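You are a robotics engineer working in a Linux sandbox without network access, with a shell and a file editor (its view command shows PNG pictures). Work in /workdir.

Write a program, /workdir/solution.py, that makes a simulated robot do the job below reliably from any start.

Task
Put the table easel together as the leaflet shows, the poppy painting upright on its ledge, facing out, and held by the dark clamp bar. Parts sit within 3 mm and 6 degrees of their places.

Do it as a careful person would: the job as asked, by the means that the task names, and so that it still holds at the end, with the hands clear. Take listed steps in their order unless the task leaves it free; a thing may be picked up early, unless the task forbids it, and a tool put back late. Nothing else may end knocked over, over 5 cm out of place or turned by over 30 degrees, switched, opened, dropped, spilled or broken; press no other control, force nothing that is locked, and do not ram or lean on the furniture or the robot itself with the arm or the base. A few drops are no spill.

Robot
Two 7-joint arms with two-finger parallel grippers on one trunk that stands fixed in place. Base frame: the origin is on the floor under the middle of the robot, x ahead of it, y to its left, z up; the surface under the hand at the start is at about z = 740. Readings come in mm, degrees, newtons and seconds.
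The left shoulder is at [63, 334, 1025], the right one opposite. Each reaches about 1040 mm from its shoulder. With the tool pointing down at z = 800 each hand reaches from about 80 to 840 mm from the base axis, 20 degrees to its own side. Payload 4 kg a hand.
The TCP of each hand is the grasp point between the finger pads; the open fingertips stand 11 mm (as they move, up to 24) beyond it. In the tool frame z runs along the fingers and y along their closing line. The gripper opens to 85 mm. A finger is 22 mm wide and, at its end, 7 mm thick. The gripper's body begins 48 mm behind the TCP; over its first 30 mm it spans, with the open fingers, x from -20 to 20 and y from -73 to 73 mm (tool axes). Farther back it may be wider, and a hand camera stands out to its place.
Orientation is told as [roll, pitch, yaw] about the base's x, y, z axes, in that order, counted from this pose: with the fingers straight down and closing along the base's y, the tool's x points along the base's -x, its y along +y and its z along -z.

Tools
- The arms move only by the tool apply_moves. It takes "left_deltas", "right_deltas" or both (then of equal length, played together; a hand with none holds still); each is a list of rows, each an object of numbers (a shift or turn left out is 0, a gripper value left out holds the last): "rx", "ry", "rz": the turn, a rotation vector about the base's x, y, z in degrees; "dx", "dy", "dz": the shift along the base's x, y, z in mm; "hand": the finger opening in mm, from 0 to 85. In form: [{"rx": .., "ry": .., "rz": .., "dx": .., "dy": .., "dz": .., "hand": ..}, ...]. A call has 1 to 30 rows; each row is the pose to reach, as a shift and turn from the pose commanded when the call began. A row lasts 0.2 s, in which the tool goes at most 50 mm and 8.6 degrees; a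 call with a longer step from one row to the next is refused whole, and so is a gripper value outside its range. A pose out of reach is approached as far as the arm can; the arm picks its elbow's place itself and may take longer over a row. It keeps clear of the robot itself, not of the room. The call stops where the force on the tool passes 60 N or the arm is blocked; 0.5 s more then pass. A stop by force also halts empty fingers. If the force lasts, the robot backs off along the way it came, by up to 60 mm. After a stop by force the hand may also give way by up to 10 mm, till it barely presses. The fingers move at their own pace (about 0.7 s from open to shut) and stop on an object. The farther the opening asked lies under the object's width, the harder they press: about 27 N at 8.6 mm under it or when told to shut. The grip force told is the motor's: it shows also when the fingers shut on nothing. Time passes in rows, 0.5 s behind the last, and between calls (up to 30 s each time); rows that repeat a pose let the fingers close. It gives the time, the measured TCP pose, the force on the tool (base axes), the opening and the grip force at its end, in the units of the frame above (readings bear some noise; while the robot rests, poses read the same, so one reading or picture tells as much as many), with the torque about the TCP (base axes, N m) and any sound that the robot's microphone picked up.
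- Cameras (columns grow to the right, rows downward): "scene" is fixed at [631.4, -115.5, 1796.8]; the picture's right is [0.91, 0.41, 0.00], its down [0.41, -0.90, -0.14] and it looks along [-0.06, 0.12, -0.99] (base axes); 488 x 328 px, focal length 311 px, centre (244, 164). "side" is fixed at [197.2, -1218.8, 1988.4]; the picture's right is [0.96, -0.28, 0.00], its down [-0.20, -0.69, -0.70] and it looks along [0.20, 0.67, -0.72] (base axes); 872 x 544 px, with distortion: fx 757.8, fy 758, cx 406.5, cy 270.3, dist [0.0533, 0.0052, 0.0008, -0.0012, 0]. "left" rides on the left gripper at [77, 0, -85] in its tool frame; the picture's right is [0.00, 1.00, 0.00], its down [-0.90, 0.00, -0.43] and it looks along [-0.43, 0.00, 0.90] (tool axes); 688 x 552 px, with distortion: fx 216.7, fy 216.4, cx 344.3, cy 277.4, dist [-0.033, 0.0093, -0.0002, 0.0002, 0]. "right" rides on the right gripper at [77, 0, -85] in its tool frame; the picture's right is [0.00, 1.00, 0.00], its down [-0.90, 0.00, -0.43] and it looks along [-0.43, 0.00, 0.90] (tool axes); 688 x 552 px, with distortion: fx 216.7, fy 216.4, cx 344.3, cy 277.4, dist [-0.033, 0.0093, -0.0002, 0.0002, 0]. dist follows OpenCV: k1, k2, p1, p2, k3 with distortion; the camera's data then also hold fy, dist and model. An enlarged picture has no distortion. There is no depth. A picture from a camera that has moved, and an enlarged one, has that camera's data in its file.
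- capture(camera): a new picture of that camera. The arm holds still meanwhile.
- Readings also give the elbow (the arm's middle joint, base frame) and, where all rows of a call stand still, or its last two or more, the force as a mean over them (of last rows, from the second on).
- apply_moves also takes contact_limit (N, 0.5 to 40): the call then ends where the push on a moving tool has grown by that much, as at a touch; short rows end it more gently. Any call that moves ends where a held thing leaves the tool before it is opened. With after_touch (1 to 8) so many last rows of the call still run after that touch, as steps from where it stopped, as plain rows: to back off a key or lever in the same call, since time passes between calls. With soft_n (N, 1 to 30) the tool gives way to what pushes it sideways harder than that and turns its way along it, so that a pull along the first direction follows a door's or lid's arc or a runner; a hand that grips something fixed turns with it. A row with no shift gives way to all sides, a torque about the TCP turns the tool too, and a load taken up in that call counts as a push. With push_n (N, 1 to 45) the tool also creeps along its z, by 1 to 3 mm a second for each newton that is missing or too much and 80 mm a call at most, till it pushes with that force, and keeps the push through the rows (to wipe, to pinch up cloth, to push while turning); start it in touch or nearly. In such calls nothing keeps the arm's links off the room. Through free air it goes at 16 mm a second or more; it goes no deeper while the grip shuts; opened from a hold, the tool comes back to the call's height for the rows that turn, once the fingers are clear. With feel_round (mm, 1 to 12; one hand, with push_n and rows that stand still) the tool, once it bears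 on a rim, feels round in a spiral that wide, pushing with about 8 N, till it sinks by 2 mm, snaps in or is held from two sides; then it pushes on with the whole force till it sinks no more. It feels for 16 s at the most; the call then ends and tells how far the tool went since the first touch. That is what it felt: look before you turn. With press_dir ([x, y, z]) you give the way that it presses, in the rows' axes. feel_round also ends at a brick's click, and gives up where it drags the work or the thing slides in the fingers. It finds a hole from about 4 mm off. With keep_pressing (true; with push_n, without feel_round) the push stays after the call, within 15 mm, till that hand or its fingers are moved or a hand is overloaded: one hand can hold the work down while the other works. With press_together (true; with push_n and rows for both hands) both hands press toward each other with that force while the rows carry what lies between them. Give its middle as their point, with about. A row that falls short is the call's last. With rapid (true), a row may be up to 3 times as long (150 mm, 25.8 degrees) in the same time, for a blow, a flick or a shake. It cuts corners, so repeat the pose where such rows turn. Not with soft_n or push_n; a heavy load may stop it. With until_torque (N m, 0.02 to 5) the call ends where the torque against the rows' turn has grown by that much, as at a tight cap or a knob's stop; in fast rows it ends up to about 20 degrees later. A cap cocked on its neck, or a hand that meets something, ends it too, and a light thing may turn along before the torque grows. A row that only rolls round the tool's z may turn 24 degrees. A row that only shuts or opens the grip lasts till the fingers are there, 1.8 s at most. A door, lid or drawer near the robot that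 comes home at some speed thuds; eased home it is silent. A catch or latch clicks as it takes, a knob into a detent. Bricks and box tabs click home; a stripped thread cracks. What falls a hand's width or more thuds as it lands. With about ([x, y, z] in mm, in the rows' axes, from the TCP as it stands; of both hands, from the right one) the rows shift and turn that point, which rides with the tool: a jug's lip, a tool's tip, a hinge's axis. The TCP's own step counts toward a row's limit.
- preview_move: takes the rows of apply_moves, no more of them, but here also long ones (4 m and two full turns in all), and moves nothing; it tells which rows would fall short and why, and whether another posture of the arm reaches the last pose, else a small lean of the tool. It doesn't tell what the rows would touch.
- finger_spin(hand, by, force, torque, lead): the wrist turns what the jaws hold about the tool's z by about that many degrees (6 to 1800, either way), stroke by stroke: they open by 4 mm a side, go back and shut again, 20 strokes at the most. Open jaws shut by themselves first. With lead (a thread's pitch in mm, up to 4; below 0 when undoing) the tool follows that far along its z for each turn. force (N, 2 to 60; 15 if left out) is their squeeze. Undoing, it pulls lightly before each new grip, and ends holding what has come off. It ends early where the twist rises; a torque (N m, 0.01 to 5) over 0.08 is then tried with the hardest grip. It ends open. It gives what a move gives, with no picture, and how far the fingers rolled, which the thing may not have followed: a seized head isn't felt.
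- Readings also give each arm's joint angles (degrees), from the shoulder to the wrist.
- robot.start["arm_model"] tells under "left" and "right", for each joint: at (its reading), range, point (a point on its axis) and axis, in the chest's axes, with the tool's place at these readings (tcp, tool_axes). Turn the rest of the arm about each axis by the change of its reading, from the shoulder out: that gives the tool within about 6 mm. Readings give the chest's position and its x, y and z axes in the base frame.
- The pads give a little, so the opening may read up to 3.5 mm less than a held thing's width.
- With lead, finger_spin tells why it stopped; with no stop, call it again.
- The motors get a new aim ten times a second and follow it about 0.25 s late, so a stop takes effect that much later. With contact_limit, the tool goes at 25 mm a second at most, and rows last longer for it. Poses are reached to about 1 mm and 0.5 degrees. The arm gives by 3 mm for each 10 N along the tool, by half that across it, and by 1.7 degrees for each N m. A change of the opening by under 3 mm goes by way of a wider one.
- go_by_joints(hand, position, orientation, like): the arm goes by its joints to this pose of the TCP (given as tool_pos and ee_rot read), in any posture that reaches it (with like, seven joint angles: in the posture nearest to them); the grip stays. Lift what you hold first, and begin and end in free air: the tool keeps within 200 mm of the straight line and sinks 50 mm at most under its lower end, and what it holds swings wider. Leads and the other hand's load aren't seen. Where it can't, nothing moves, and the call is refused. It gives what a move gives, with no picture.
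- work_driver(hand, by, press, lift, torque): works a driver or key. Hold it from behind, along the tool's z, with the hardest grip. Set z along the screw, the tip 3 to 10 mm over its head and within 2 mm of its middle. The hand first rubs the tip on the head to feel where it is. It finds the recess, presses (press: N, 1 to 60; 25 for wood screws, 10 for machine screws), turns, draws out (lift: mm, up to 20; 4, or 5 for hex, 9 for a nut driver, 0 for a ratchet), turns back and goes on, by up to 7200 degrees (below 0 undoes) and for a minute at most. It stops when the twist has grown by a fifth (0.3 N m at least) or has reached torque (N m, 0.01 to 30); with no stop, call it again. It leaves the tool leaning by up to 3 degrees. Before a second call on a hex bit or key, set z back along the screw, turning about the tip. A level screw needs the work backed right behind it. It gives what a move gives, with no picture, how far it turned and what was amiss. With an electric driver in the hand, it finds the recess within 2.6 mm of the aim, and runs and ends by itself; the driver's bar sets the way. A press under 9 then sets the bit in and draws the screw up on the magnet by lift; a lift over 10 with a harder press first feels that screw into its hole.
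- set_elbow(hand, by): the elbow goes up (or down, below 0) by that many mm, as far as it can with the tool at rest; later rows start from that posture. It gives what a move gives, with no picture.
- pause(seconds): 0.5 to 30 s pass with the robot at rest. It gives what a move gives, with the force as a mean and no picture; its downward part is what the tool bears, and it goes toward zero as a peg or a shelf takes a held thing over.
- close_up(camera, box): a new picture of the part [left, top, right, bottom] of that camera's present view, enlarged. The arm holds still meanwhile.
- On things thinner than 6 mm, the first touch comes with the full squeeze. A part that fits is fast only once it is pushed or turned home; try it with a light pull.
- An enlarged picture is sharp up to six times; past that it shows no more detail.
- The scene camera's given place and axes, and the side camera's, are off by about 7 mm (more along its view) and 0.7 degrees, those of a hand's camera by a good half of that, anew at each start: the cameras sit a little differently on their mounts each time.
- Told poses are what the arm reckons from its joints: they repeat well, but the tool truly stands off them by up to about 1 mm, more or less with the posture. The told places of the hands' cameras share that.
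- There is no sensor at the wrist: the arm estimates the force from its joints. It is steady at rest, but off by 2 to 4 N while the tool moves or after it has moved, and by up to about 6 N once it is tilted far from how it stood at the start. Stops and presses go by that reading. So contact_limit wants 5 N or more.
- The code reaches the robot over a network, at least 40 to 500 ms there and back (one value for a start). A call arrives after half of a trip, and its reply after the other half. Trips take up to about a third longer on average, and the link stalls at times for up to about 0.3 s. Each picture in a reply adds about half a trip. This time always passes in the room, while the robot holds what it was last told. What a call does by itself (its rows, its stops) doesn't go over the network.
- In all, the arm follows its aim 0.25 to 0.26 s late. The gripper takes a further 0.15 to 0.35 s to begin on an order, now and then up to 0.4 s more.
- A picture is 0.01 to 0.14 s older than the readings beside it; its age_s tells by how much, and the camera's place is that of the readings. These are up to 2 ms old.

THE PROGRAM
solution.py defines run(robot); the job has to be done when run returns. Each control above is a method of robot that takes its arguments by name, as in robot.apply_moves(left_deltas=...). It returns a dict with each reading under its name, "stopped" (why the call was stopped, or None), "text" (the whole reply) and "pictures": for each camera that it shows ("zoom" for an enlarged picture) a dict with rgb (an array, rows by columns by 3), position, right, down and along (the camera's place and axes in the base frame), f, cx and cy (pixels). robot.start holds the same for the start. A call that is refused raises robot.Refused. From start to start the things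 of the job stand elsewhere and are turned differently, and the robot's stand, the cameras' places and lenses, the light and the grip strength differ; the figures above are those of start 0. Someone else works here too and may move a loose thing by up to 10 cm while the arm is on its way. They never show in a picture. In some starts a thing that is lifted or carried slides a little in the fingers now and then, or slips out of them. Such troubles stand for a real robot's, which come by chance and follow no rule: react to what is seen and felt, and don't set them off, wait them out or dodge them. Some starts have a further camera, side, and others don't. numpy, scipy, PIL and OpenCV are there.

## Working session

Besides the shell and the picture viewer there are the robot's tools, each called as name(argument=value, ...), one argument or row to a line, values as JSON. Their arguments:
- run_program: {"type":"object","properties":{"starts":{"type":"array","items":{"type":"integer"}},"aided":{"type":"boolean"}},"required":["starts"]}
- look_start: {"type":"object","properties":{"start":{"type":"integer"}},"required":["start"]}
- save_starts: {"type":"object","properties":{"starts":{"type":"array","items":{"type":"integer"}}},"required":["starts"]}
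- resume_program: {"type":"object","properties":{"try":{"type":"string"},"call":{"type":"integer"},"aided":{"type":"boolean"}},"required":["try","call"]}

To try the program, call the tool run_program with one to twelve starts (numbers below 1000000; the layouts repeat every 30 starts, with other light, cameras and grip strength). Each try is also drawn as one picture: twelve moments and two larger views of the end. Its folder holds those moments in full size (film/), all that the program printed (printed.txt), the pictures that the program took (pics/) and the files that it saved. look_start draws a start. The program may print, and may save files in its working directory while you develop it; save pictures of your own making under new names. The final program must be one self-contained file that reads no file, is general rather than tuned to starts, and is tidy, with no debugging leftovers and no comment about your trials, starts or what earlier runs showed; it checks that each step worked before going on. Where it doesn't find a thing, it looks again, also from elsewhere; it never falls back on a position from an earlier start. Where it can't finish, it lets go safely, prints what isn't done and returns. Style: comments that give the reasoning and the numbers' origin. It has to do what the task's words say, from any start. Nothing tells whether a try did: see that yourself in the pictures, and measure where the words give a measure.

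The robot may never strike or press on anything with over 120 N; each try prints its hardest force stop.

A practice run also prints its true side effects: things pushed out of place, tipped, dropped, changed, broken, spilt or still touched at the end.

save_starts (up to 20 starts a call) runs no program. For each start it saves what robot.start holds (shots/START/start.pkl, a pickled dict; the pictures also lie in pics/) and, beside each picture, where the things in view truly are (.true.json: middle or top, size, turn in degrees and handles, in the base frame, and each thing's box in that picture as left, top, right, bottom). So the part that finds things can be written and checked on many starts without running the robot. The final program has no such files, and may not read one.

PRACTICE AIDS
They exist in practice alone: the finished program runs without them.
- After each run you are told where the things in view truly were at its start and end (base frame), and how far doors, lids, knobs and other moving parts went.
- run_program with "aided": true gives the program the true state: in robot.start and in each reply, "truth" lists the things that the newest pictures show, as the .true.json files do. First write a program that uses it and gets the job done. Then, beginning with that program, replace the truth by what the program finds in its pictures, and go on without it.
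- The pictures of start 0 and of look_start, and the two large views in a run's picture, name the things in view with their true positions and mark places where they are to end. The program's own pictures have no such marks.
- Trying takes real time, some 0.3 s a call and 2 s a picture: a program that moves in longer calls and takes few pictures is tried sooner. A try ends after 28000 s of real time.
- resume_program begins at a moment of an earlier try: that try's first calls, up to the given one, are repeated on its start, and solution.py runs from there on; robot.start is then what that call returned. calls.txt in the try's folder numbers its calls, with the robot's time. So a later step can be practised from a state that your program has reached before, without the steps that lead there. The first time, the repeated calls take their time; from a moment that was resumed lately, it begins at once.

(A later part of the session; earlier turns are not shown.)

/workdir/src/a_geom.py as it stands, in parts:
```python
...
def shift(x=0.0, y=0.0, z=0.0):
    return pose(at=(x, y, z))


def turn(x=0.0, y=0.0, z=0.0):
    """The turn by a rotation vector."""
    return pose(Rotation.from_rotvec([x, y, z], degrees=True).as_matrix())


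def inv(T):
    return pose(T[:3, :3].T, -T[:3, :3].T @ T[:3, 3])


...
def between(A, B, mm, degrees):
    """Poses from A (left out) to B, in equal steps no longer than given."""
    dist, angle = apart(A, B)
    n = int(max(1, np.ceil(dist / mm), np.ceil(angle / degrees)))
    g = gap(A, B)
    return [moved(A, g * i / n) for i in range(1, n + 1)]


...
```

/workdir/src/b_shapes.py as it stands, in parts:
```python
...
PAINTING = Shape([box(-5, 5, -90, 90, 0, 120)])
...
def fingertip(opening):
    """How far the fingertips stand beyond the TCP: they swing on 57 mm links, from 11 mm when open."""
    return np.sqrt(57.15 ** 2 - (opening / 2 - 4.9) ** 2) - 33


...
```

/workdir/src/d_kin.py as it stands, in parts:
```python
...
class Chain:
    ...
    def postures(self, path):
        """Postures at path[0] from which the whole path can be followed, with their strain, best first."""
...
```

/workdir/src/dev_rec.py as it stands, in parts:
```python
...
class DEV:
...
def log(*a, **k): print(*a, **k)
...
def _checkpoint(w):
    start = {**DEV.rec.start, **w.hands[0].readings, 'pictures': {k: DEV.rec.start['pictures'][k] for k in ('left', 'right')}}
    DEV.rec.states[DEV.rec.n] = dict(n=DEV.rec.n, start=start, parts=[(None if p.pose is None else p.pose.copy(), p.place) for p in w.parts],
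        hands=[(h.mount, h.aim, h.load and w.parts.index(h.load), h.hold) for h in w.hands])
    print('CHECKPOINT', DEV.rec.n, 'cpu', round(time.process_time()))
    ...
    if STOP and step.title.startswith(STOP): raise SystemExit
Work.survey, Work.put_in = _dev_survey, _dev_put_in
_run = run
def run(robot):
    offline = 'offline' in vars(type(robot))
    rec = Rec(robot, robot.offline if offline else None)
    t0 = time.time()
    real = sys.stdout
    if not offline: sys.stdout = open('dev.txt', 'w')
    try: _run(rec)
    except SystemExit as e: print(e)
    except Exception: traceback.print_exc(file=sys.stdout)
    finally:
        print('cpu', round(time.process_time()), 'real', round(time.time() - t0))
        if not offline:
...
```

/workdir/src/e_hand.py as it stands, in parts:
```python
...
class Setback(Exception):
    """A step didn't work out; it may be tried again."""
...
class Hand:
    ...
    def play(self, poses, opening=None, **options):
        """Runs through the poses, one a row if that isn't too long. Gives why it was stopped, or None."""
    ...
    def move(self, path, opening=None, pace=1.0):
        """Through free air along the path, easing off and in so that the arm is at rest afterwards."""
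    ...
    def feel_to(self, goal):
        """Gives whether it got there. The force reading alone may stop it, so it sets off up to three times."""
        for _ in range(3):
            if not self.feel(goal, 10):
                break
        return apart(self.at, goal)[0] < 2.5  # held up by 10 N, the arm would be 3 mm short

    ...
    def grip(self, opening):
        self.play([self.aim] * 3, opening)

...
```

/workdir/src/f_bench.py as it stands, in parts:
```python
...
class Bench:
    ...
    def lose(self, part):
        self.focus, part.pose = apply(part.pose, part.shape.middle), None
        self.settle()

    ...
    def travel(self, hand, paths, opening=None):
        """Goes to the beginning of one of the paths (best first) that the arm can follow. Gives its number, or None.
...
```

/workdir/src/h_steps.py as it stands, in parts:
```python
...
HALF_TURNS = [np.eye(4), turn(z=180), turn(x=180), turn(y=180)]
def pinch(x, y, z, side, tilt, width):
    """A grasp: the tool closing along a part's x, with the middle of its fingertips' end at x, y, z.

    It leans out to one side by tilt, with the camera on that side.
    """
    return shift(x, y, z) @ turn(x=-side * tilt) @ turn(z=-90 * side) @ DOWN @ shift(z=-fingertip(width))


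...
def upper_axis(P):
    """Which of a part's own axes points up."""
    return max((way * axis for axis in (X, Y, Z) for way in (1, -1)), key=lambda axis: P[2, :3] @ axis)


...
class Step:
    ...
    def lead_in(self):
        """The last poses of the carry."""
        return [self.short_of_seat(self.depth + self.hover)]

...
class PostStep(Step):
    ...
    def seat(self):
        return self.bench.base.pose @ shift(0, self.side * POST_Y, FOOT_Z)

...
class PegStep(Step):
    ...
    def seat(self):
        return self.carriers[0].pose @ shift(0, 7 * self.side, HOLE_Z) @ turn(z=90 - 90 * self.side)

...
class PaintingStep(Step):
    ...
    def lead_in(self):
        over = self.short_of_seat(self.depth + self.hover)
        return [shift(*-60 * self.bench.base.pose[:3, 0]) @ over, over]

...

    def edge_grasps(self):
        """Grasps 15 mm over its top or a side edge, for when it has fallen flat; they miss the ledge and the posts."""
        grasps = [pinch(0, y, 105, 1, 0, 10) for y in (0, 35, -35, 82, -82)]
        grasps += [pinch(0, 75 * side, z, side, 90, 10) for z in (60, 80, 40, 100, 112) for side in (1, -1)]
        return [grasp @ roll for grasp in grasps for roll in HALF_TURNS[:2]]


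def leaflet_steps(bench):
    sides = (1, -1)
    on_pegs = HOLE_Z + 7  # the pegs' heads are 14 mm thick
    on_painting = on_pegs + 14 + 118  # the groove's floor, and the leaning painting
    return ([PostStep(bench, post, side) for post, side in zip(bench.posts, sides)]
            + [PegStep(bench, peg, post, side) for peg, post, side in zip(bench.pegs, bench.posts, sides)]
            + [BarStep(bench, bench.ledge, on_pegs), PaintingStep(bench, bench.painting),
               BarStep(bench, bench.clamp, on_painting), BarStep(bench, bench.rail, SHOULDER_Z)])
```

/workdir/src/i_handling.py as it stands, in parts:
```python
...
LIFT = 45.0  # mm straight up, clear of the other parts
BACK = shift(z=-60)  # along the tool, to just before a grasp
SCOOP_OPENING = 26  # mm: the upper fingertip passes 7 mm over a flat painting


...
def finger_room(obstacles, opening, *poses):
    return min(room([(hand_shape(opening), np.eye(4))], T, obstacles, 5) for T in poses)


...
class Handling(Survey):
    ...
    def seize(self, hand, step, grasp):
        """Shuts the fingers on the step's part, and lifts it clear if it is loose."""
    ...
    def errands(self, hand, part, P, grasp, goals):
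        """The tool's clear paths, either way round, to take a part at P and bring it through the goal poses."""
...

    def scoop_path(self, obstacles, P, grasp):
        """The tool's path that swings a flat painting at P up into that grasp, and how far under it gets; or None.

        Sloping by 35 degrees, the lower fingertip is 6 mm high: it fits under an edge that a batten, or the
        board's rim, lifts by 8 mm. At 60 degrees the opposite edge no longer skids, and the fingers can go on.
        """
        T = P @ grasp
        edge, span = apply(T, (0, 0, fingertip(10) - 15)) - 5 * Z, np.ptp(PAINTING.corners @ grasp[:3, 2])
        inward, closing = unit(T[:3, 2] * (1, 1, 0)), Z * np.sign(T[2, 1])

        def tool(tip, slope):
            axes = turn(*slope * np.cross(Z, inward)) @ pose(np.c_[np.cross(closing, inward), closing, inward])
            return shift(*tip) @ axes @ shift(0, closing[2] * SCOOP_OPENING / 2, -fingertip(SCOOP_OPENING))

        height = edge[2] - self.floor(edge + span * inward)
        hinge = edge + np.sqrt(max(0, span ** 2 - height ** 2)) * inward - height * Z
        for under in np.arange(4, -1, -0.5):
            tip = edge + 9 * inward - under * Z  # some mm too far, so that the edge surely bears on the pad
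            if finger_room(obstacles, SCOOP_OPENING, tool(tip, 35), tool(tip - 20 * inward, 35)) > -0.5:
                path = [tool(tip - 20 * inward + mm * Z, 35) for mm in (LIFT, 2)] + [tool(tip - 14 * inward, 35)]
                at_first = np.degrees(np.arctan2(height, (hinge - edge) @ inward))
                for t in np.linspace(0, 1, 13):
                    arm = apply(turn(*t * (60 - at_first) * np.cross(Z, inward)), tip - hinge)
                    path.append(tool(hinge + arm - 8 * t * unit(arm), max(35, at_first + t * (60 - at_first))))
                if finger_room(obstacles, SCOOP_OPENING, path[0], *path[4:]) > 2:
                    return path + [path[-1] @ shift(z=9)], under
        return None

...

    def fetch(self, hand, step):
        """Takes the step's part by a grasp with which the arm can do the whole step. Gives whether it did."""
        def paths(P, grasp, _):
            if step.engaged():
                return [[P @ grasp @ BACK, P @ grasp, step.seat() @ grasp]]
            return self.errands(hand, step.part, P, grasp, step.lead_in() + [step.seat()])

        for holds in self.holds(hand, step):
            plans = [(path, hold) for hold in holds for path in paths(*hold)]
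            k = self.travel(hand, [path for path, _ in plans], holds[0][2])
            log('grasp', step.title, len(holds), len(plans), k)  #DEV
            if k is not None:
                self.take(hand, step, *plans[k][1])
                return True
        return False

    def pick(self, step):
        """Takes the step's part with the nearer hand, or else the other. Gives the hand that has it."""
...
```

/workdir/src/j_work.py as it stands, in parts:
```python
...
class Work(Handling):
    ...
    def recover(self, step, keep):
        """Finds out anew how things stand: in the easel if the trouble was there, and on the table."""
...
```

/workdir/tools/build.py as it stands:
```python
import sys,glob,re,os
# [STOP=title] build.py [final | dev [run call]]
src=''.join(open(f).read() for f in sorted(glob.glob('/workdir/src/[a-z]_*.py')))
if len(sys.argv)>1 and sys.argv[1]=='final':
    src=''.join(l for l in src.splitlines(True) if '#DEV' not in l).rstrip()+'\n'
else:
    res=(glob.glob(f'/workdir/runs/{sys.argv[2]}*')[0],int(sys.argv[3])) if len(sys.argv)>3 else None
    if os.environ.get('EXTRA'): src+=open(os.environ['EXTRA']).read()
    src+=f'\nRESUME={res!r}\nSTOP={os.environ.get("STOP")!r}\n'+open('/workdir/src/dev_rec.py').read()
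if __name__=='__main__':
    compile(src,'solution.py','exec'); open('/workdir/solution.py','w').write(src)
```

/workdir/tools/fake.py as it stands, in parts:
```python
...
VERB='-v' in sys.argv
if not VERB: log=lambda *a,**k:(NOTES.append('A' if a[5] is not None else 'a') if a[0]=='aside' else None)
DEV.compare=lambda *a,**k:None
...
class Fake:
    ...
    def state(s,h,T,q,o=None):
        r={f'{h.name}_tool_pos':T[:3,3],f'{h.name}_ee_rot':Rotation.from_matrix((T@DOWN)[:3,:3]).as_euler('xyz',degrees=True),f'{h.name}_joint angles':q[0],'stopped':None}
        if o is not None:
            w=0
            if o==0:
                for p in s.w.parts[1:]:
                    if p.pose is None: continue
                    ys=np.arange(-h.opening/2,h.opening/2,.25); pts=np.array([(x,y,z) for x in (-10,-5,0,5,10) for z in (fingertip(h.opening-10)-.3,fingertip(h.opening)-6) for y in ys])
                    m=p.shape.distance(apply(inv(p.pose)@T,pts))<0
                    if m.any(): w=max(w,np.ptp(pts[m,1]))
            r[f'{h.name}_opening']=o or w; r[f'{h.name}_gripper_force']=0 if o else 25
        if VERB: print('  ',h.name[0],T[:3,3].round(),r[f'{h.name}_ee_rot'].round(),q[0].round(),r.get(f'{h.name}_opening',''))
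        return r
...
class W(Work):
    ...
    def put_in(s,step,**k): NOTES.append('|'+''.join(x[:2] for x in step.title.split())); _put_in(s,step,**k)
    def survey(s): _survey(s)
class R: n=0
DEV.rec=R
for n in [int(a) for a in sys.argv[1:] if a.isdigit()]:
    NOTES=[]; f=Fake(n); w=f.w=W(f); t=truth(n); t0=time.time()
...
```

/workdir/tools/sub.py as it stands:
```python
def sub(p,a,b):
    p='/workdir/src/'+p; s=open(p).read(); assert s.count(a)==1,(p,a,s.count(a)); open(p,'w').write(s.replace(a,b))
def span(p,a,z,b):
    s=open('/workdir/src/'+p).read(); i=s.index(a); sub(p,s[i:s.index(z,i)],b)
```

View /workdir/runs/037_start121/film.png

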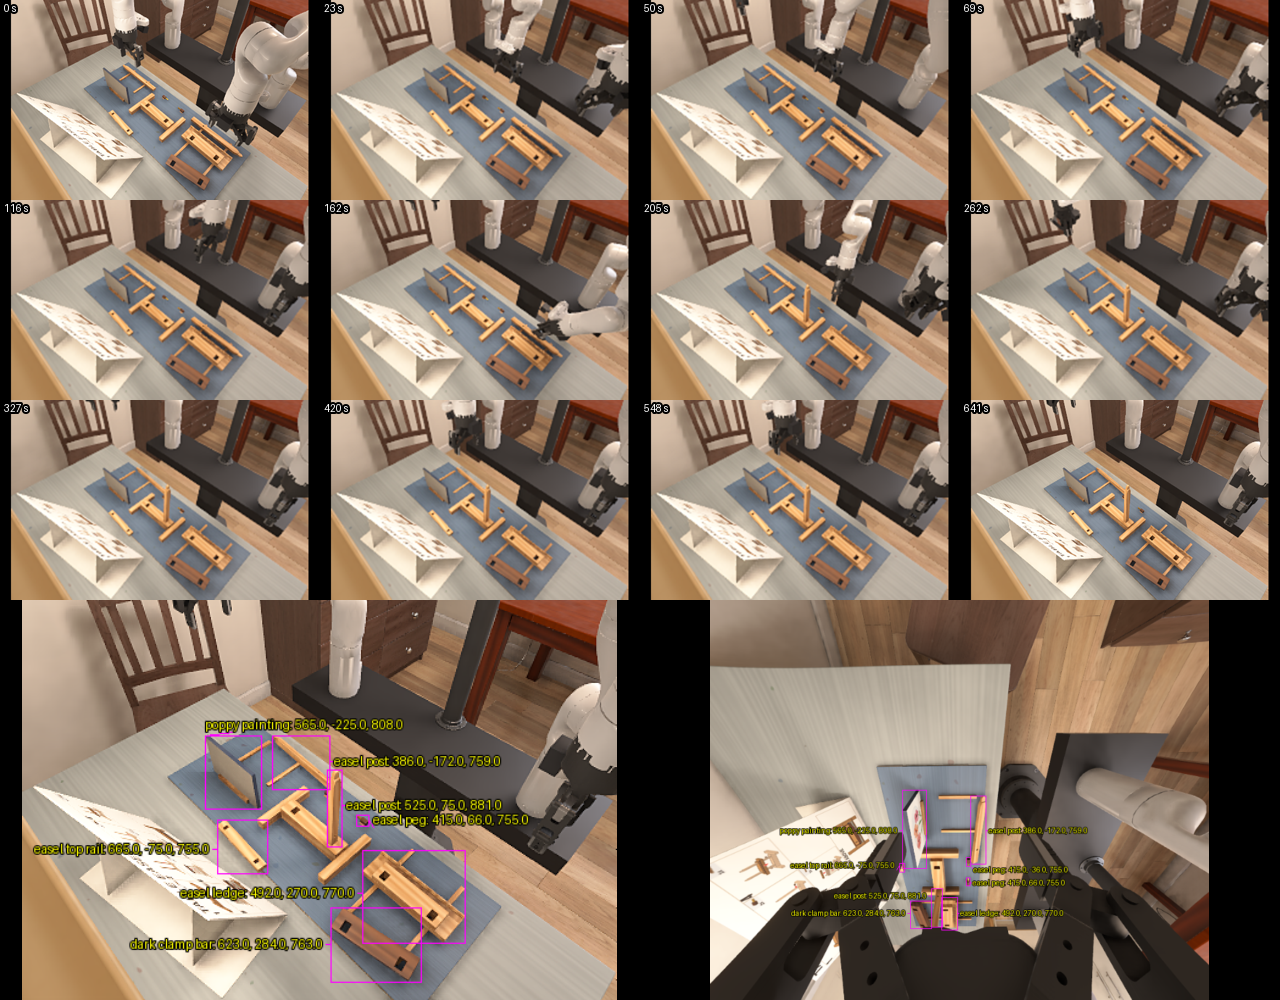

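View /workdir/runs/037_start126/film.png

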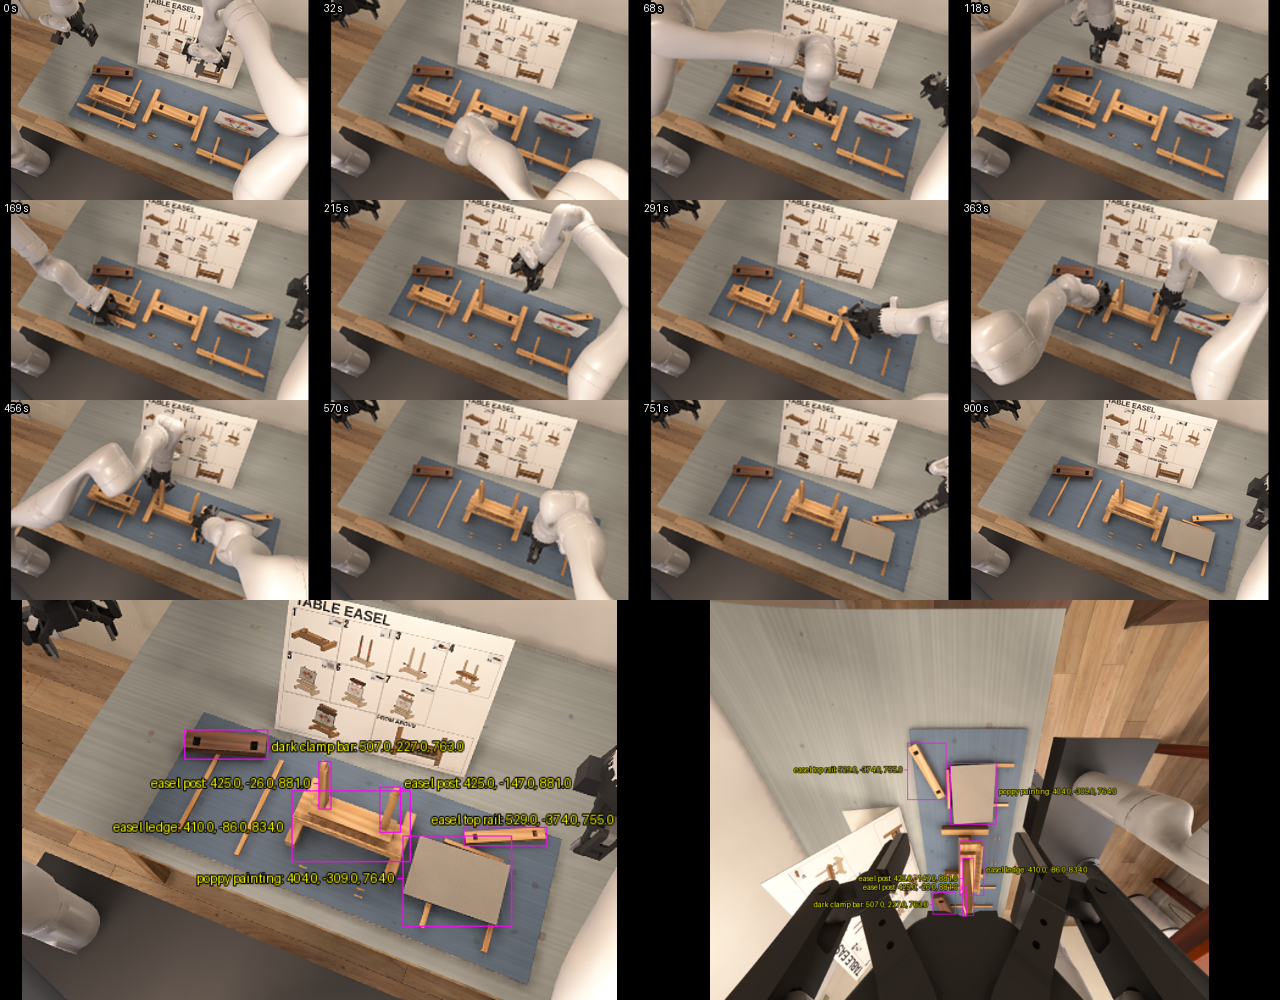

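View /workdir/runs/037_start130/film.png

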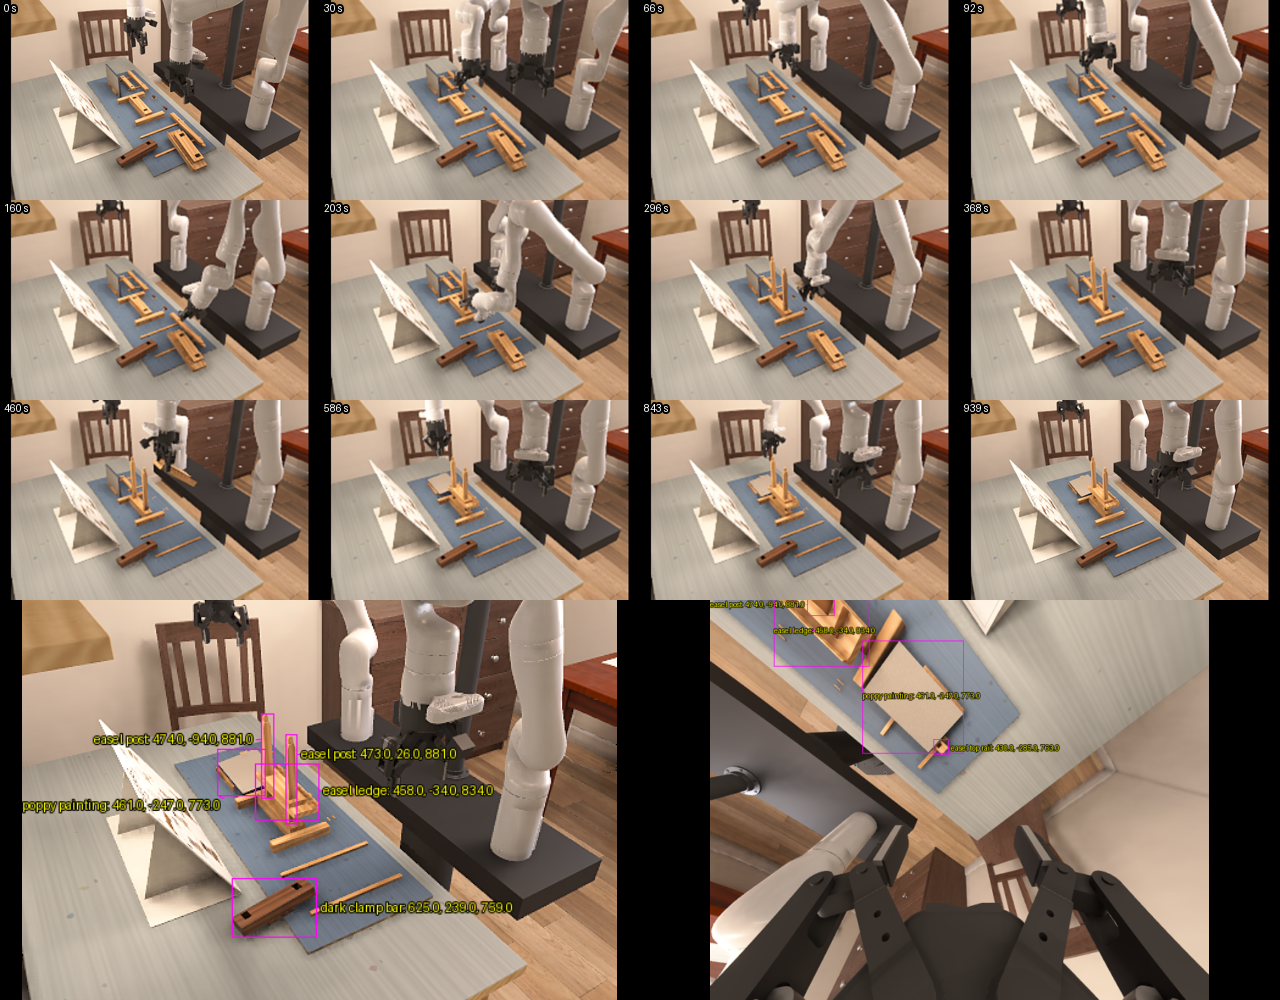

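```bash
cd /workdir; ls runs/037_start126 runs/037_start126/pics | head -30; ls runs/037_start126/pics | wc -l; sed -n 1,12p runs/037_start126/calls.txt | cut -c1-250; cat tools/drops.py; cat tools/dev.py; cat tools/replay.py
```

```text
runs/037_start126:
calls.txt
film
film.png
pics
printed.txt
solution.py

runs/037_start126/pics:
000_left.json
000_left.png
000_right.json
000_right.png
000_scene.json
000_scene.png
000_side.json
000_side.png
010_zoom.json
010_zoom.png
014_zoom.json
014_zoom.png
017_zoom.json
017_zoom.png
021_zoom.json
021_zoom.png
027_zoom.json
027_zoom.png
031_zoom.json
031_zoom.png
034_zoom.json
244
1 5.9 s preview_move
2 10.0 s apply_moves
3 17.8 s go_by_joints
4 18.1 s preview_move
5 24.7 s apply_moves
6 27.4 s apply_moves
7 27.5 s close_up
8 27.9 s preview_move
9 32.1 s apply_moves
10 32.2 s close_up
11 32.5 s preview_move
12 36.6 s apply_moves
# drops.py stepnumber seed count: can a part dropped at random be taken again? planning only
import sys
ARGS=[int(a) for a in sys.argv[1:] if a.isdigit()]; sys.argv=[a for a in sys.argv if not a.isdigit()]
_s=open('/workdir/tools/fake.py').read()
exec(_s[:_s.index('for n in [int(a)')])
_setup=_s[_s.index('    NOTES=[]'):_s.index("    if os.environ.get('TWEAK')")]
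import textwrap
def drop(w,p,st,xy,yaw):
    things=w.things([p])+[(TABLE,w.board.pose)]; best=None
    for tilt in ([0] if p.shape is PEG else range(-24,25,3)):
        long=np.eye(3)[np.ptp(apply(st,p.shape.corners),axis=0)[:2].argmax()]
        Q=shift(*xy,748+110)@turn(z=yaw)@turn(*tilt*np.cross(Z,long))@st@shift(*-p.shape.middle)
        if p.shape is PEG: Q=shift(z=-50)@Q
        r=room([(p.shape,Q)],np.eye(4),things)
        if r<1: continue
        while r>0.1: Q=shift(z=-max(r,.3))@Q; r=room([(p.shape,Q)],np.eye(4),things)
        if best is None or apply(Q,p.shape.middle)[2]<apply(best,p.shape.middle)[2]-.01: best=Q
    return best
KK=ARGS[0]
for seed in range(ARGS[1],ARGS[1]+ARGS[2]):
    rng=np.random.default_rng(seed); n=int(rng.integers(30))
    exec(textwrap.dedent(_setup))
    for p in w.parts: p.pose=w.true[p]
    for s in w.steps[:KK]: s.part.pose=s.seat(); s.part.place=inv(E)@s.part.pose
    step=w.steps[KK]; p=step.part; Q=None
    a,b=apply(p.pose,p.shape.middle),apply(step.lead_in()[0],p.shape.middle)
    while Q is None:
        xy=(a+rng.random()*(b-a))[:2]+rng.normal(0,45 if p.shape is PEG else 25,2)
        sts=STANCES[p.shape]; i=0 if rng.random()<.7 else int(rng.integers(min(3,len(sts))))
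        if p.shape is PAINTING: sts=[turn(y=90),turn(y=-90)]; i=int(rng.integers(2))
        yaw=rng.random()*360 if p.shape in(PEG,POST) else rng.normal(0,30)
        Q=drop(w,p,sts[i],xy,yaw) if xy[0]>B[0,3]-170 else None
        if Q is not None and p.shape is PEG and Q[2,3]>748+(19 if i else 8): Q=None
    p.pose=w.true[p]=Q; res='FAIL'; t0=time.time()
    for tr in range(4):
        try: w.pick(step); res='ok'; break
        except Setback as e:
            if 'otherwise' not in str(e): res='FAIL '+str(e); break
    print(seed,'layout',n,'stance',i,'at',(apply(Q,p.shape.middle)-E[:3,3]).round(),'yaw',round(yaw),res,f'cpu={time.time()-t0:.0f}',''.join(x[0] for x in NOTES),flush=True)
import pickle,time,sys,json,glob
for _f in sorted(glob.glob('/workdir/src/[a-z]_*.py')): exec(compile(open(_f).read().replace(*(('dist > 5 or angle > 3','dist > 50') if 'lax' in sys.argv else ('',''))),_f,'exec'))
if 'run' not in globals(): run=None
RESUME=STOP=None
exec(open('/workdir/src/dev_rec.py').read())
def overlay(view,things,others=[],k=1,tag=''):
    im=cv2.resize(view.rgb.clip(0,255).astype(np.uint8),None,fx=k,fy=k,interpolation=cv2.INTER_CUBIC)
    for i,(s,T) in enumerate(things):
        w,p,o=visible_edges(view,s,T,others+things[:i]+things[i+1:])
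        px=(view.project(apply(T,p))[0]+.5)*k-.5
        for q,oo in zip(px,o): cv2.circle(im,tuple(np.round(q*16).astype(int)),12,(0,255,0) if oo else (255,0,255),-1,cv2.LINE_AA,4)
    cv2.putText(im,tag,(5,18),0,.6,(0,255,255),2)
    return im
def mont(ims,cols,out):
    ims=list(ims);H=max(i.shape[0] for i in ims);W=max(i.shape[1] for i in ims)
    ims=[np.pad(i,((0,H-i.shape[0]),(0,W-i.shape[1]),(0,0))) for i in ims]
    while len(ims)%cols: ims.append(ims[0]*0)
    cv2.imwrite(out,np.vstack([np.hstack(ims[i:i+cols]) for i in range(0,len(ims),cols)])[...,::-1])
def truth(s):
    th={}
    for f in sorted(glob.glob(f'/workdir/shots/{s%30}/pics/*.true.json')):
        for t in json.load(open(f))['things']: th[(t['name'],tuple(t['centre']))]=t
    return list(th.values())
# replay.py runprefix [from=call] [tags...]: replays a logged run offline with the present sources; draws the tagged fits to v/
import sys
args=sys.argv[1:]
exec(open('/workdir/tools/dev.py').read())
folder=(glob.glob(f'/workdir/runs/{args[0]}') or glob.glob(f'/workdir/runs/{args[0]}*'))[0]
if 'own' in args:
    exec(open(folder+'/solution.py').read()); RESUME=STOP=None
for f in glob.glob('/workdir/v/r_*.png'): os.remove(f)
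def draw(tag):
    if not any(tag.startswith(a) or a=='all' for a in args[1:]): return
    views,guesses,others,sightings,H,cams,jit=DEV.last
    ims=[]
    for v,c in zip(views,cams):
        old=v.camera; v.camera=c
        ims.append(overlay(v,[(g.shape,s.pose) for g,s in zip(guesses,sightings)],others,1,f'{DEV.rec.n} {tag}'))
        v.camera=old
    mont(ims,2 if len(ims)!=3 else 3,f'/workdir/v/r_{DEV.rec.n:03d}_{tag}.png')
DEV.draw=draw
LOG=pickle.load(open(folder+'/log.pkl','rb'))
for a in args:
    if a.startswith('from='):
        states=pickle.load(open(folder+'/states.pkl','rb'))
        n=max(k for k in states if k<=int(a[5:])); k=LOG['state']['n'] if LOG['state'] else 0; i=1
        while k<n: k+=not isinstance(LOG['calls'][i][2],str); i+=1
        LOG=dict(calls=[('start',{},states[n]['start'])]+LOG['calls'][i:],state=states[n])
class Off:
    offline=LOG
    class Refused(Exception): pass
if os.environ.get("PATCH"): exec(open(os.environ["PATCH"]).read())
run(Off())
```

```bash
cd /workdir && cat > /tmp/t3.py <<'EOF'
exec(open('/workdir/tools/sub.py').read())
sub('i_handling.py', "SCOOP_OPENING = 26  # mm: the upper fingertip passes 7 mm over a flat painting\n",
 "SCOOP_OPENING = 38  # mm: the upper fingertip passes 6 mm or more over a flat painting\n")
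span('i_handling.py', '    def scoop_path(', '    def fetch(', '''    def scoop_paths(self, hand, step, edge, depth, slope):
        """The tool's clear paths that get a finger under that edge of the flat painting, lift it and carry it."""
        part, obstacles = step.part, self.obstacles(hand, [step.part])
        E, grasp = part.pose @ edge, edge @ shift(z=depth - fingertip(10))
        up, tilt = np.sign(E[2, 1]), max(0, slope + np.degrees(np.arcsin(E[2, 2])))
        # It goes in 3 mm too far, so that the edge surely bears on the lower pad.
        before, under = (E @ shift(0, -5 * up, mm) @ turn(x=up * tilt)
                         @ shift(0, up * SCOOP_OPENING / 2, depth - fingertip(SCOOP_OPENING)) for mm in (-depth - 7, 3))
        above = shift(z=LIFT) @ before
        lifted = shift(z=np.ptp(PAINTING.corners @ edge[:3, 2]) * (E - under)[2, 2]) @ under
        if (finger_room(obstacles, SCOOP_OPENING, before, under) > -0.5  # it may brush the board
                and finger_room(obstacles, SCOOP_OPENING, above, lifted) > 4
                and finger_room(obstacles, 20, step.seat() @ grasp) > 0.3
                and len(hand.chain.postures([above, before, under, lifted])[0])):
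            for errand in self.errands(hand, part, lifted @ inv(grasp), grasp, step.lead_in() + [step.seat()]):
                yield [above, before, under] + errand[1:], grasp

    def scoop(self, hand, step):
        """Takes up the painting if it has fallen flat: it is too wide for the fingers to span. Gives whether it did.

        Sloping by 35 degrees, the lower fingertip is 6 mm high: it fits under an edge that a batten, or the
        board's rim, lifts by 8 mm. Pinched there, the painting swings into line with the fingers as they rise.
        """
        if step.part is not self.painting or not upper_axis(step.part.pose) @ X:
            return False
        for depth in (15, 10, 7, 5, 3.5):
            plans = [plan for slope, edge in itertools.product((35, 45), step.edges())
                     for plan in self.scoop_paths(hand, step, edge, depth, slope)]
            k = self.travel(hand, [path for path, _ in plans], SCOOP_OPENING)
            log('scoop', hand.name, depth, len(plans), k, k is not None and (plans[k][1][:3, 3], plans[k][0][2][:3, 2]))  #DEV
            if k is not None:
                (_, before, under, lifted, *_), grasp = plans[k]
                self.lose(step.part)  # if this fails, it won't lie as it did
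                if not hand.feel_to(before) or hand.play(between(before, under, 4, 2)):
                    raise Setback("the fingers met something on their way")
                hand.grip(0)
                hand.move([lifted], pace=0.2)
                self.seize(hand, step, grasp)
                return True
        return False

''')
span('h_steps.py', '    def edge_grasps(', '\n\ndef leaflet_steps', '''    def edges(self):
        """Places on its top and side edges, with the axes of a tool that takes it there once it has fallen flat."""
        grasps = [pinch(0, y, 120, 1, 0, 10) for y in (0, 35, -35, 82, -82)]  # between and beside the posts
        grasps += [pinch(0, 90 * side, z, side, 90, 10) for z in (60, 80, 45, 100, 30, 112) for side in (1, -1)]
        return [grasp @ shift(z=fingertip(10)) @ roll for grasp in grasps for roll in HALF_TURNS[:2]]
''')
sub('dev_rec.py', "Work.survey, Work.put_in = _dev_survey, _dev_put_in\n", '''Work.survey, Work.put_in = _dev_survey, _dev_put_in
_recover, _pick = Work.recover, Work.pick
def _dev_recover(w, *a, **k):
    _recover(w, *a, **k); _checkpoint(w)
def _dev_pick(w, step):
    try: return _pick(w, step)
    except Setback as e:
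        if 'no way to take' in str(e) and hasattr(DEV.rec, 'calls'):
            DEV.noway = getattr(DEV, 'noway', 0) + 1
            if DEV.noway > 1: raise SystemExit('The end: no way to take it')
        raise
Work.recover, Work.pick = _dev_recover, _dev_pick
''')
EOF
python3 /tmp/t3.py && export OMP_NUM_THREADS=1 && (timeout 500 python3 tools/drops.py 5 0 10 > /tmp/d1.txt 2>&1 & timeout 500 python3 tools/drops.py 5 10 10 > /tmp/d2.txt 2>&1; wait; cat /tmp/d1.txt /tmp/d2.txt)
```

```text
Traceback (most recent call last):
  File "/workdir/tools/drops.py", line 36, in <module>
    try: w.pick(step); res='ok'; break
         ~~~~~~^^^^^^
  File "<string>", line 77, in _dev_pick
  File "/workdir/src/i_handling.py", line 247, in pick
    if means(hand, step):
       ~~~~~^^^^^^^^^^^^
  File "/workdir/src/i_handling.py", line 219, in scoop
    self.seize(hand, step, grasp)
    ~~~~~~~~~~^^^^^^^^^^^^^^^^^^^
  File "/workdir/src/i_handling.py", line 81, in seize
    hand.grip(0)
    ~~~~~~~~~^^^
  File "/workdir/src/e_hand.py", line 128, in grip
    self.play([self.aim] * 3, opening)
    ~~~~~~~~~^^^^^^^^^^^^^^^^^^^^^^^^^
  File "/workdir/src/e_hand.py", line 85, in play
    reply = self.robot.apply_moves(**self.rows(batch, opening), **options)
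  File "<string>", line 46, in apply_moves
  File "<string>", line 30, in state
  File "/workdir/src/a_geom.py", line 51, in apply
    return np.asarray(points, float) @ T[:3, :3].T + T[:3, 3]
           ~~~~~~~~~~~~~~~~~~~~~~~~~~^~~~~~~~~~~~~
ValueError: matmul: Input operand 1 has a mismatch in its core dimension 0, with gufunc signature (n?,k),(k,m?)->(n?,m?) (size 3 is different from 0)
Traceback (most recent call last):
  File "/workdir/tools/drops.py", line 36, in <module>
    try: w.pick(step); res='ok'; break
         ~~~~~~^^^^^^
  File "<string>", line 77, in _dev_pick
  File "/workdir/src/i_handling.py", line 247, in pick
    if means(hand, step):
       ~~~~~^^^^^^^^^^^^
  File "/workdir/src/i_handling.py", line 219, in scoop
    self.seize(hand, step, grasp)
    ~~~~~~~~~~^^^^^^^^^^^^^^^^^^^
  File "/workdir/src/i_handling.py", line 81, in seize
    hand.grip(0)
    ~~~~~~~~~^^^
  File "/workdir/src/e_hand.py", line 128, in grip
    self.play([self.aim] * 3, opening)
    ~~~~~~~~~^^^^^^^^^^^^^^^^^^^^^^^^^
  File "/workdir/src/e_hand.py", line 85, in play
    reply = self.robot.apply_moves(**self.rows(batch, opening), **options)
  File "<string>", line 46, in apply_moves
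  File "<string>", line 30, in state
  File "/workdir/src/a_geom.py", line 51, in apply
    return np.asarray(points, float) @ T[:3, :3].T + T[:3, 3]
           ~~~~~~~~~~~~~~~~~~~~~~~~~~^~~~~~~~~~~~~
ValueError: matmul: Input operand 1 has a mismatch in its core dimension 0, with gufunc signature (n?,k),(k,m?)->(n?,m?) (size 3 is different from 0)
```

```bash
cd /workdir && python3 - <<'EOF'
p='/workdir/tools/fake.py'; s=open(p).read()
s=s.replace("            if o==0:\n","            if o==0 and s.w.painting.pose is None: w=10\n            elif o==0:\n")
s=s.replace("if a[0]=='aside' else None)","if a[0]=='aside' else print(*a) if a[0]=='scoop' and a[4] is not None else None)")
s=s.replace("    def survey(s): _survey(s)\n","    def survey(s): _survey(s)\n    def pick(s,step): return _pick(s,step)\n    def recover(s,*a,**k): _recover(s,*a,**k)\n")
open(p,'w').write(s)
EOF
export OMP_NUM_THREADS=1 && (timeout 560 python3 tools/drops.py 5 0 10 > /tmp/d1.txt 2>&1 & timeout 560 python3 tools/drops.py 5 10 10 > /tmp/d2.txt 2>&1; wait; cat /tmp/d1.txt /tmp/d2.txt)
```

```text
scoop right 15 36 6 (array([  0.  , -99.15,  80.  ]), array([-0.52,  0.64, -0.57]))
0 layout 25 stance 1 at [  22. -173.   72.] yaw 39 ok cpu=15 g
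scoop right 15 10 0 (array([  0.  , -99.15,  45.  ]), array([-0.02,  0.82, -0.57]))
1 layout 14 stance 1 at [  -6. -173.   73.] yaw 1 ok cpu=3 
scoop right 15 16 2 (array([  0.  , -99.15, 100.  ]), array([-0.46,  0.68, -0.57]))
2 layout 25 stance 0 at [  -8. -229.   24.] yaw 34 ok cpu=7 g
scoop right 5 22 2 (array([   0.  , -109.15,   60.  ]), array([ 0.09,  0.81, -0.57]))
3 layout 24 stance 0 at [  21. -197.   51.] yaw -6 ok cpu=9 
scoop right 10 8 0 (array([  0.  , -35.  , 134.15]), array([ 0.64, -0.57, -0.52]))
4 layout 21 stance 1 at [  -1. -174.   77.] yaw -57 ok cpu=6 
scoop right 10 12 6 (array([   0.  , -104.15,   45.  ]), array([-0.41,  0.58, -0.71]))
5 layout 20 stance 0 at [ -28. -196.   66.] yaw 35 ok cpu=20 g
scoop right 15 58 2 (array([  0.  ,   0.  , 129.15]), array([ 0.47,  0.71, -0.52]))
6 layout 13 stance 1 at [ -67. -161.   91.] yaw 41 ok cpu=24 
scoop right 15 8 4 (array([  0.  ,   0.  , 129.15]), array([ 0.61, -0.35, -0.71]))
7 layout 28 stance 1 at [-80. -47. 106.] yaw -30 ok cpu=3 
scoop left 15 20 0 (array([ 0.  , 99.15, 60.  ]), array([-0.39, -0.72, -0.57]))
8 layout 21 stance 0 at [-118.  -12.   86.] yaw -29 ok cpu=11 
9 layout 12 stance 0 at [ 102. -218.   18.] yaw 42 FAIL there is no way to take it cpu=8 
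scoop right 15 38 0 (array([  0.  , -99.15,  60.  ]), array([-0.05,  0.82, -0.57]))
10 layout 23 stance 1 at [  -6. -183.   67.] yaw 4 ok cpu=9 
scoop right 15 40 0 (array([  0.  , -99.15,  60.  ]), array([ 0.04,  0.82, -0.57]))
11 layout 4 stance 1 at [  30. -204.   25.] yaw -3 ok cpu=11 
scoop right 15 48 6 (array([  0.  , -99.15,  80.  ]), array([-0.21,  0.79, -0.57]))
12 layout 18 stance 0 at [-77. -82. 106.] yaw 15 ok cpu=14 
13 layout 26 stance 1 at [  48. -203.   26.] yaw -54 FAIL there is no way to take it cpu=23 
14 layout 4 stance 1 at [ -45. -226.   17.] yaw 37 FAIL there is no way to take it cpu=33 
scoop right 15 56 4 (array([  0.  , -99.15,  60.  ]), array([ 0.22,  0.79, -0.57]))
15 layout 27 stance 1 at [-99. -68. 104.] yaw -16 ok cpu=11 
scoop right 15 8 0 (array([  0.  , -99.15,  80.  ]), array([-0.24,  0.78, -0.57]))
16 layout 16 stance 1 at [  -2. -208.   27.] yaw 17 ok cpu=4 g
scoop right 15 22 0 (array([  0.  , -99.15,  60.  ]), array([-0.01,  0.82, -0.57]))
17 layout 22 stance 1 at [   6. -233.   27.] yaw 1 ok cpu=6 
scoop right 15 16 0 (array([  0.  , -99.15,  60.  ]), array([ 0.28,  0.77, -0.57]))
18 layout 26 stance 1 at [  44. -240.   19.] yaw -20 ok cpu=5 
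scoop right 15 20 0 (array([  0.  , -99.15,  60.  ]), array([-0.17,  0.8 , -0.57]))
19 layout 17 stance 1 at [  54. -246.   19.] yaw 12 ok cpu=6 
```

```bash
cd /workdir && STOP=painting python3 tools/build.py dev
```

```text
(no output)
```

run_program(
  starts=[121,126,130],
  aided=true,
)

```text
start 121: the program ran to its end; ended at 474 s after 269 calls; force stops 0; side effects: none; picture: runs/038_start121/film.png
truly, at the start (base frame, mm): easel post middle [420.0, 269.0, 763.0], turned 83.0 degrees; easel peg middle [415.0, 66.0, 755.0], turned -164.0 degrees; easel post middle [420.0, -239.0, 763.0], turned 96.0 degrees; easel peg middle [415.0, -36.0, 755.0], turned -164.0 degrees; easel ledge middle [492.0, 270.0, 770.0], turned -90.0 degrees; poppy painting middle [565.0, -225.0, 808.0], turned -90.0 degrees; dark clamp bar middle [623.0, 284.0, 763.0], turned -81.0 degrees; easel top rail middle [665.0, -75.0, 755.0], turned 87.0 degrees; easel base middle [525.0, 15.0, 767.0], turned -90.0 degrees; table easel drawing board middle [520.0, 15.0, 751.0], turned -90.0 degrees; table easel leaflet middle [831.0, -70.0, 873.0], turned -79.0 degrees
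truly, at the end (base frame, mm): easel post middle [524.0, 75.0, 881.0], turned 90.0 degrees; easel peg middle [525.0, 83.0, 813.0], turned 166.0 degrees; easel post middle [524.0, -45.0, 881.0], turned 90.0 degrees; easel peg middle [525.0, -53.0, 813.0], turned 16.0 degrees; easel ledge middle [509.0, 16.0, 834.0], turned -90.0 degrees; poppy painting middle [498.0, 16.0, 893.0], turned -90.0 degrees; dark clamp bar middle [623.0, 284.0, 763.0], turned -81.0 degrees; easel top rail middle [665.0, -75.0, 755.0], turned 87.0 degrees
cpu 113 real 555

start 126: the program ran to its end; ended at 569 s after 299 calls; force stops 0; side effects: none; picture: runs/038_start126/film.png
truly, at the start (base frame, mm): easel post middle [320.0, 169.0, 763.0], turned 85.0 degrees; easel peg middle [315.0, -34.0, 755.0], turned -164.0 degrees; easel post middle [320.0, -339.0, 763.0], turned 94.0 degrees; easel peg middle [315.0, -136.0, 755.0], turned -164.0 degrees; easel ledge middle [392.0, 170.0, 770.0], turned -90.0 degrees; poppy painting middle [465.0, -325.0, 808.0], turned -90.0 degrees; dark clamp bar middle [507.0, 227.0, 763.0], turned 108.0 degrees; easel top rail middle [529.0, -374.0, 755.0], turned -65.0 degrees; table easel leaflet middle [706.0, -47.0, 873.0], turned -84.0 degrees; easel base middle [425.0, -85.0, 767.0], turned -90.0 degrees; table easel drawing board middle [420.0, -85.0, 751.0], turned -90.0 degrees
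truly, at the end (base frame, mm): easel post middle [425.0, -27.0, 881.0], turned 90.0 degrees; easel peg middle [426.0, -20.0, 814.0], turned 167.0 degrees; easel post middle [425.0, -148.0, 881.0], turned 90.0 degrees; easel peg middle [426.0, -156.0, 813.0], turned 16.0 degrees; easel ledge middle [410.0, -87.0, 834.0], turned -90.0 degrees; poppy painting middle [399.0, -87.0, 893.0], turned -90.0 degrees; dark clamp bar middle [507.0, 227.0, 763.0], turned 108.0 degrees; easel top rail middle [529.0, -374.0, 755.0], turned -65.0 degrees
The painting: it slipped out of the fingers.
cpu 140 real 639

start 130: the program ran to its end; ended at 602 s after 284 calls; force stops 0; side effects: none; picture: runs/038_start130/film.png
truly, at the start (base frame, mm): easel post middle [370.0, 219.0, 763.0], turned 85.0 degrees; easel peg middle [365.0, 16.0, 755.0], turned -164.0 degrees; easel post middle [370.0, -289.0, 763.0], turned 94.0 degrees; easel peg middle [365.0, -86.0, 755.0], turned -164.0 degrees; easel ledge middle [445.0, 319.0, 767.0], turned 87.0 degrees; poppy painting middle [515.0, -275.0, 808.0], turned -90.0 degrees; dark clamp bar middle [625.0, 239.0, 759.0], turned -174.0 degrees; easel top rail middle [430.0, -285.0, 763.0], turned -90.0 degrees; easel base middle [475.0, -35.0, 767.0], turned -90.0 degrees; table easel drawing board middle [470.0, -35.0, 751.0], turned -90.0 degrees; table easel leaflet middle [755.0, -58.0, 873.0], turned -91.0 degrees
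truly, at the end (base frame, mm): easel post middle [473.0, 24.0, 881.0], turned 90.0 degrees; easel peg middle [474.0, 32.0, 813.0], turned 167.0 degrees; easel post middle [472.0, -97.0, 881.0], turned 90.0 degrees; easel peg middle [473.0, -104.0, 813.0], turned 13.0 degrees; easel ledge middle [458.0, -37.0, 834.0], turned -90.0 degrees; poppy painting middle [446.0, -37.0, 893.0], turned -90.0 degrees; dark clamp bar middle [625.0, 239.0, 759.0], turned -174.0 degrees; easel top rail middle [430.0, -285.0, 763.0], turned -90.0 degrees
cpu 133 real 649
```

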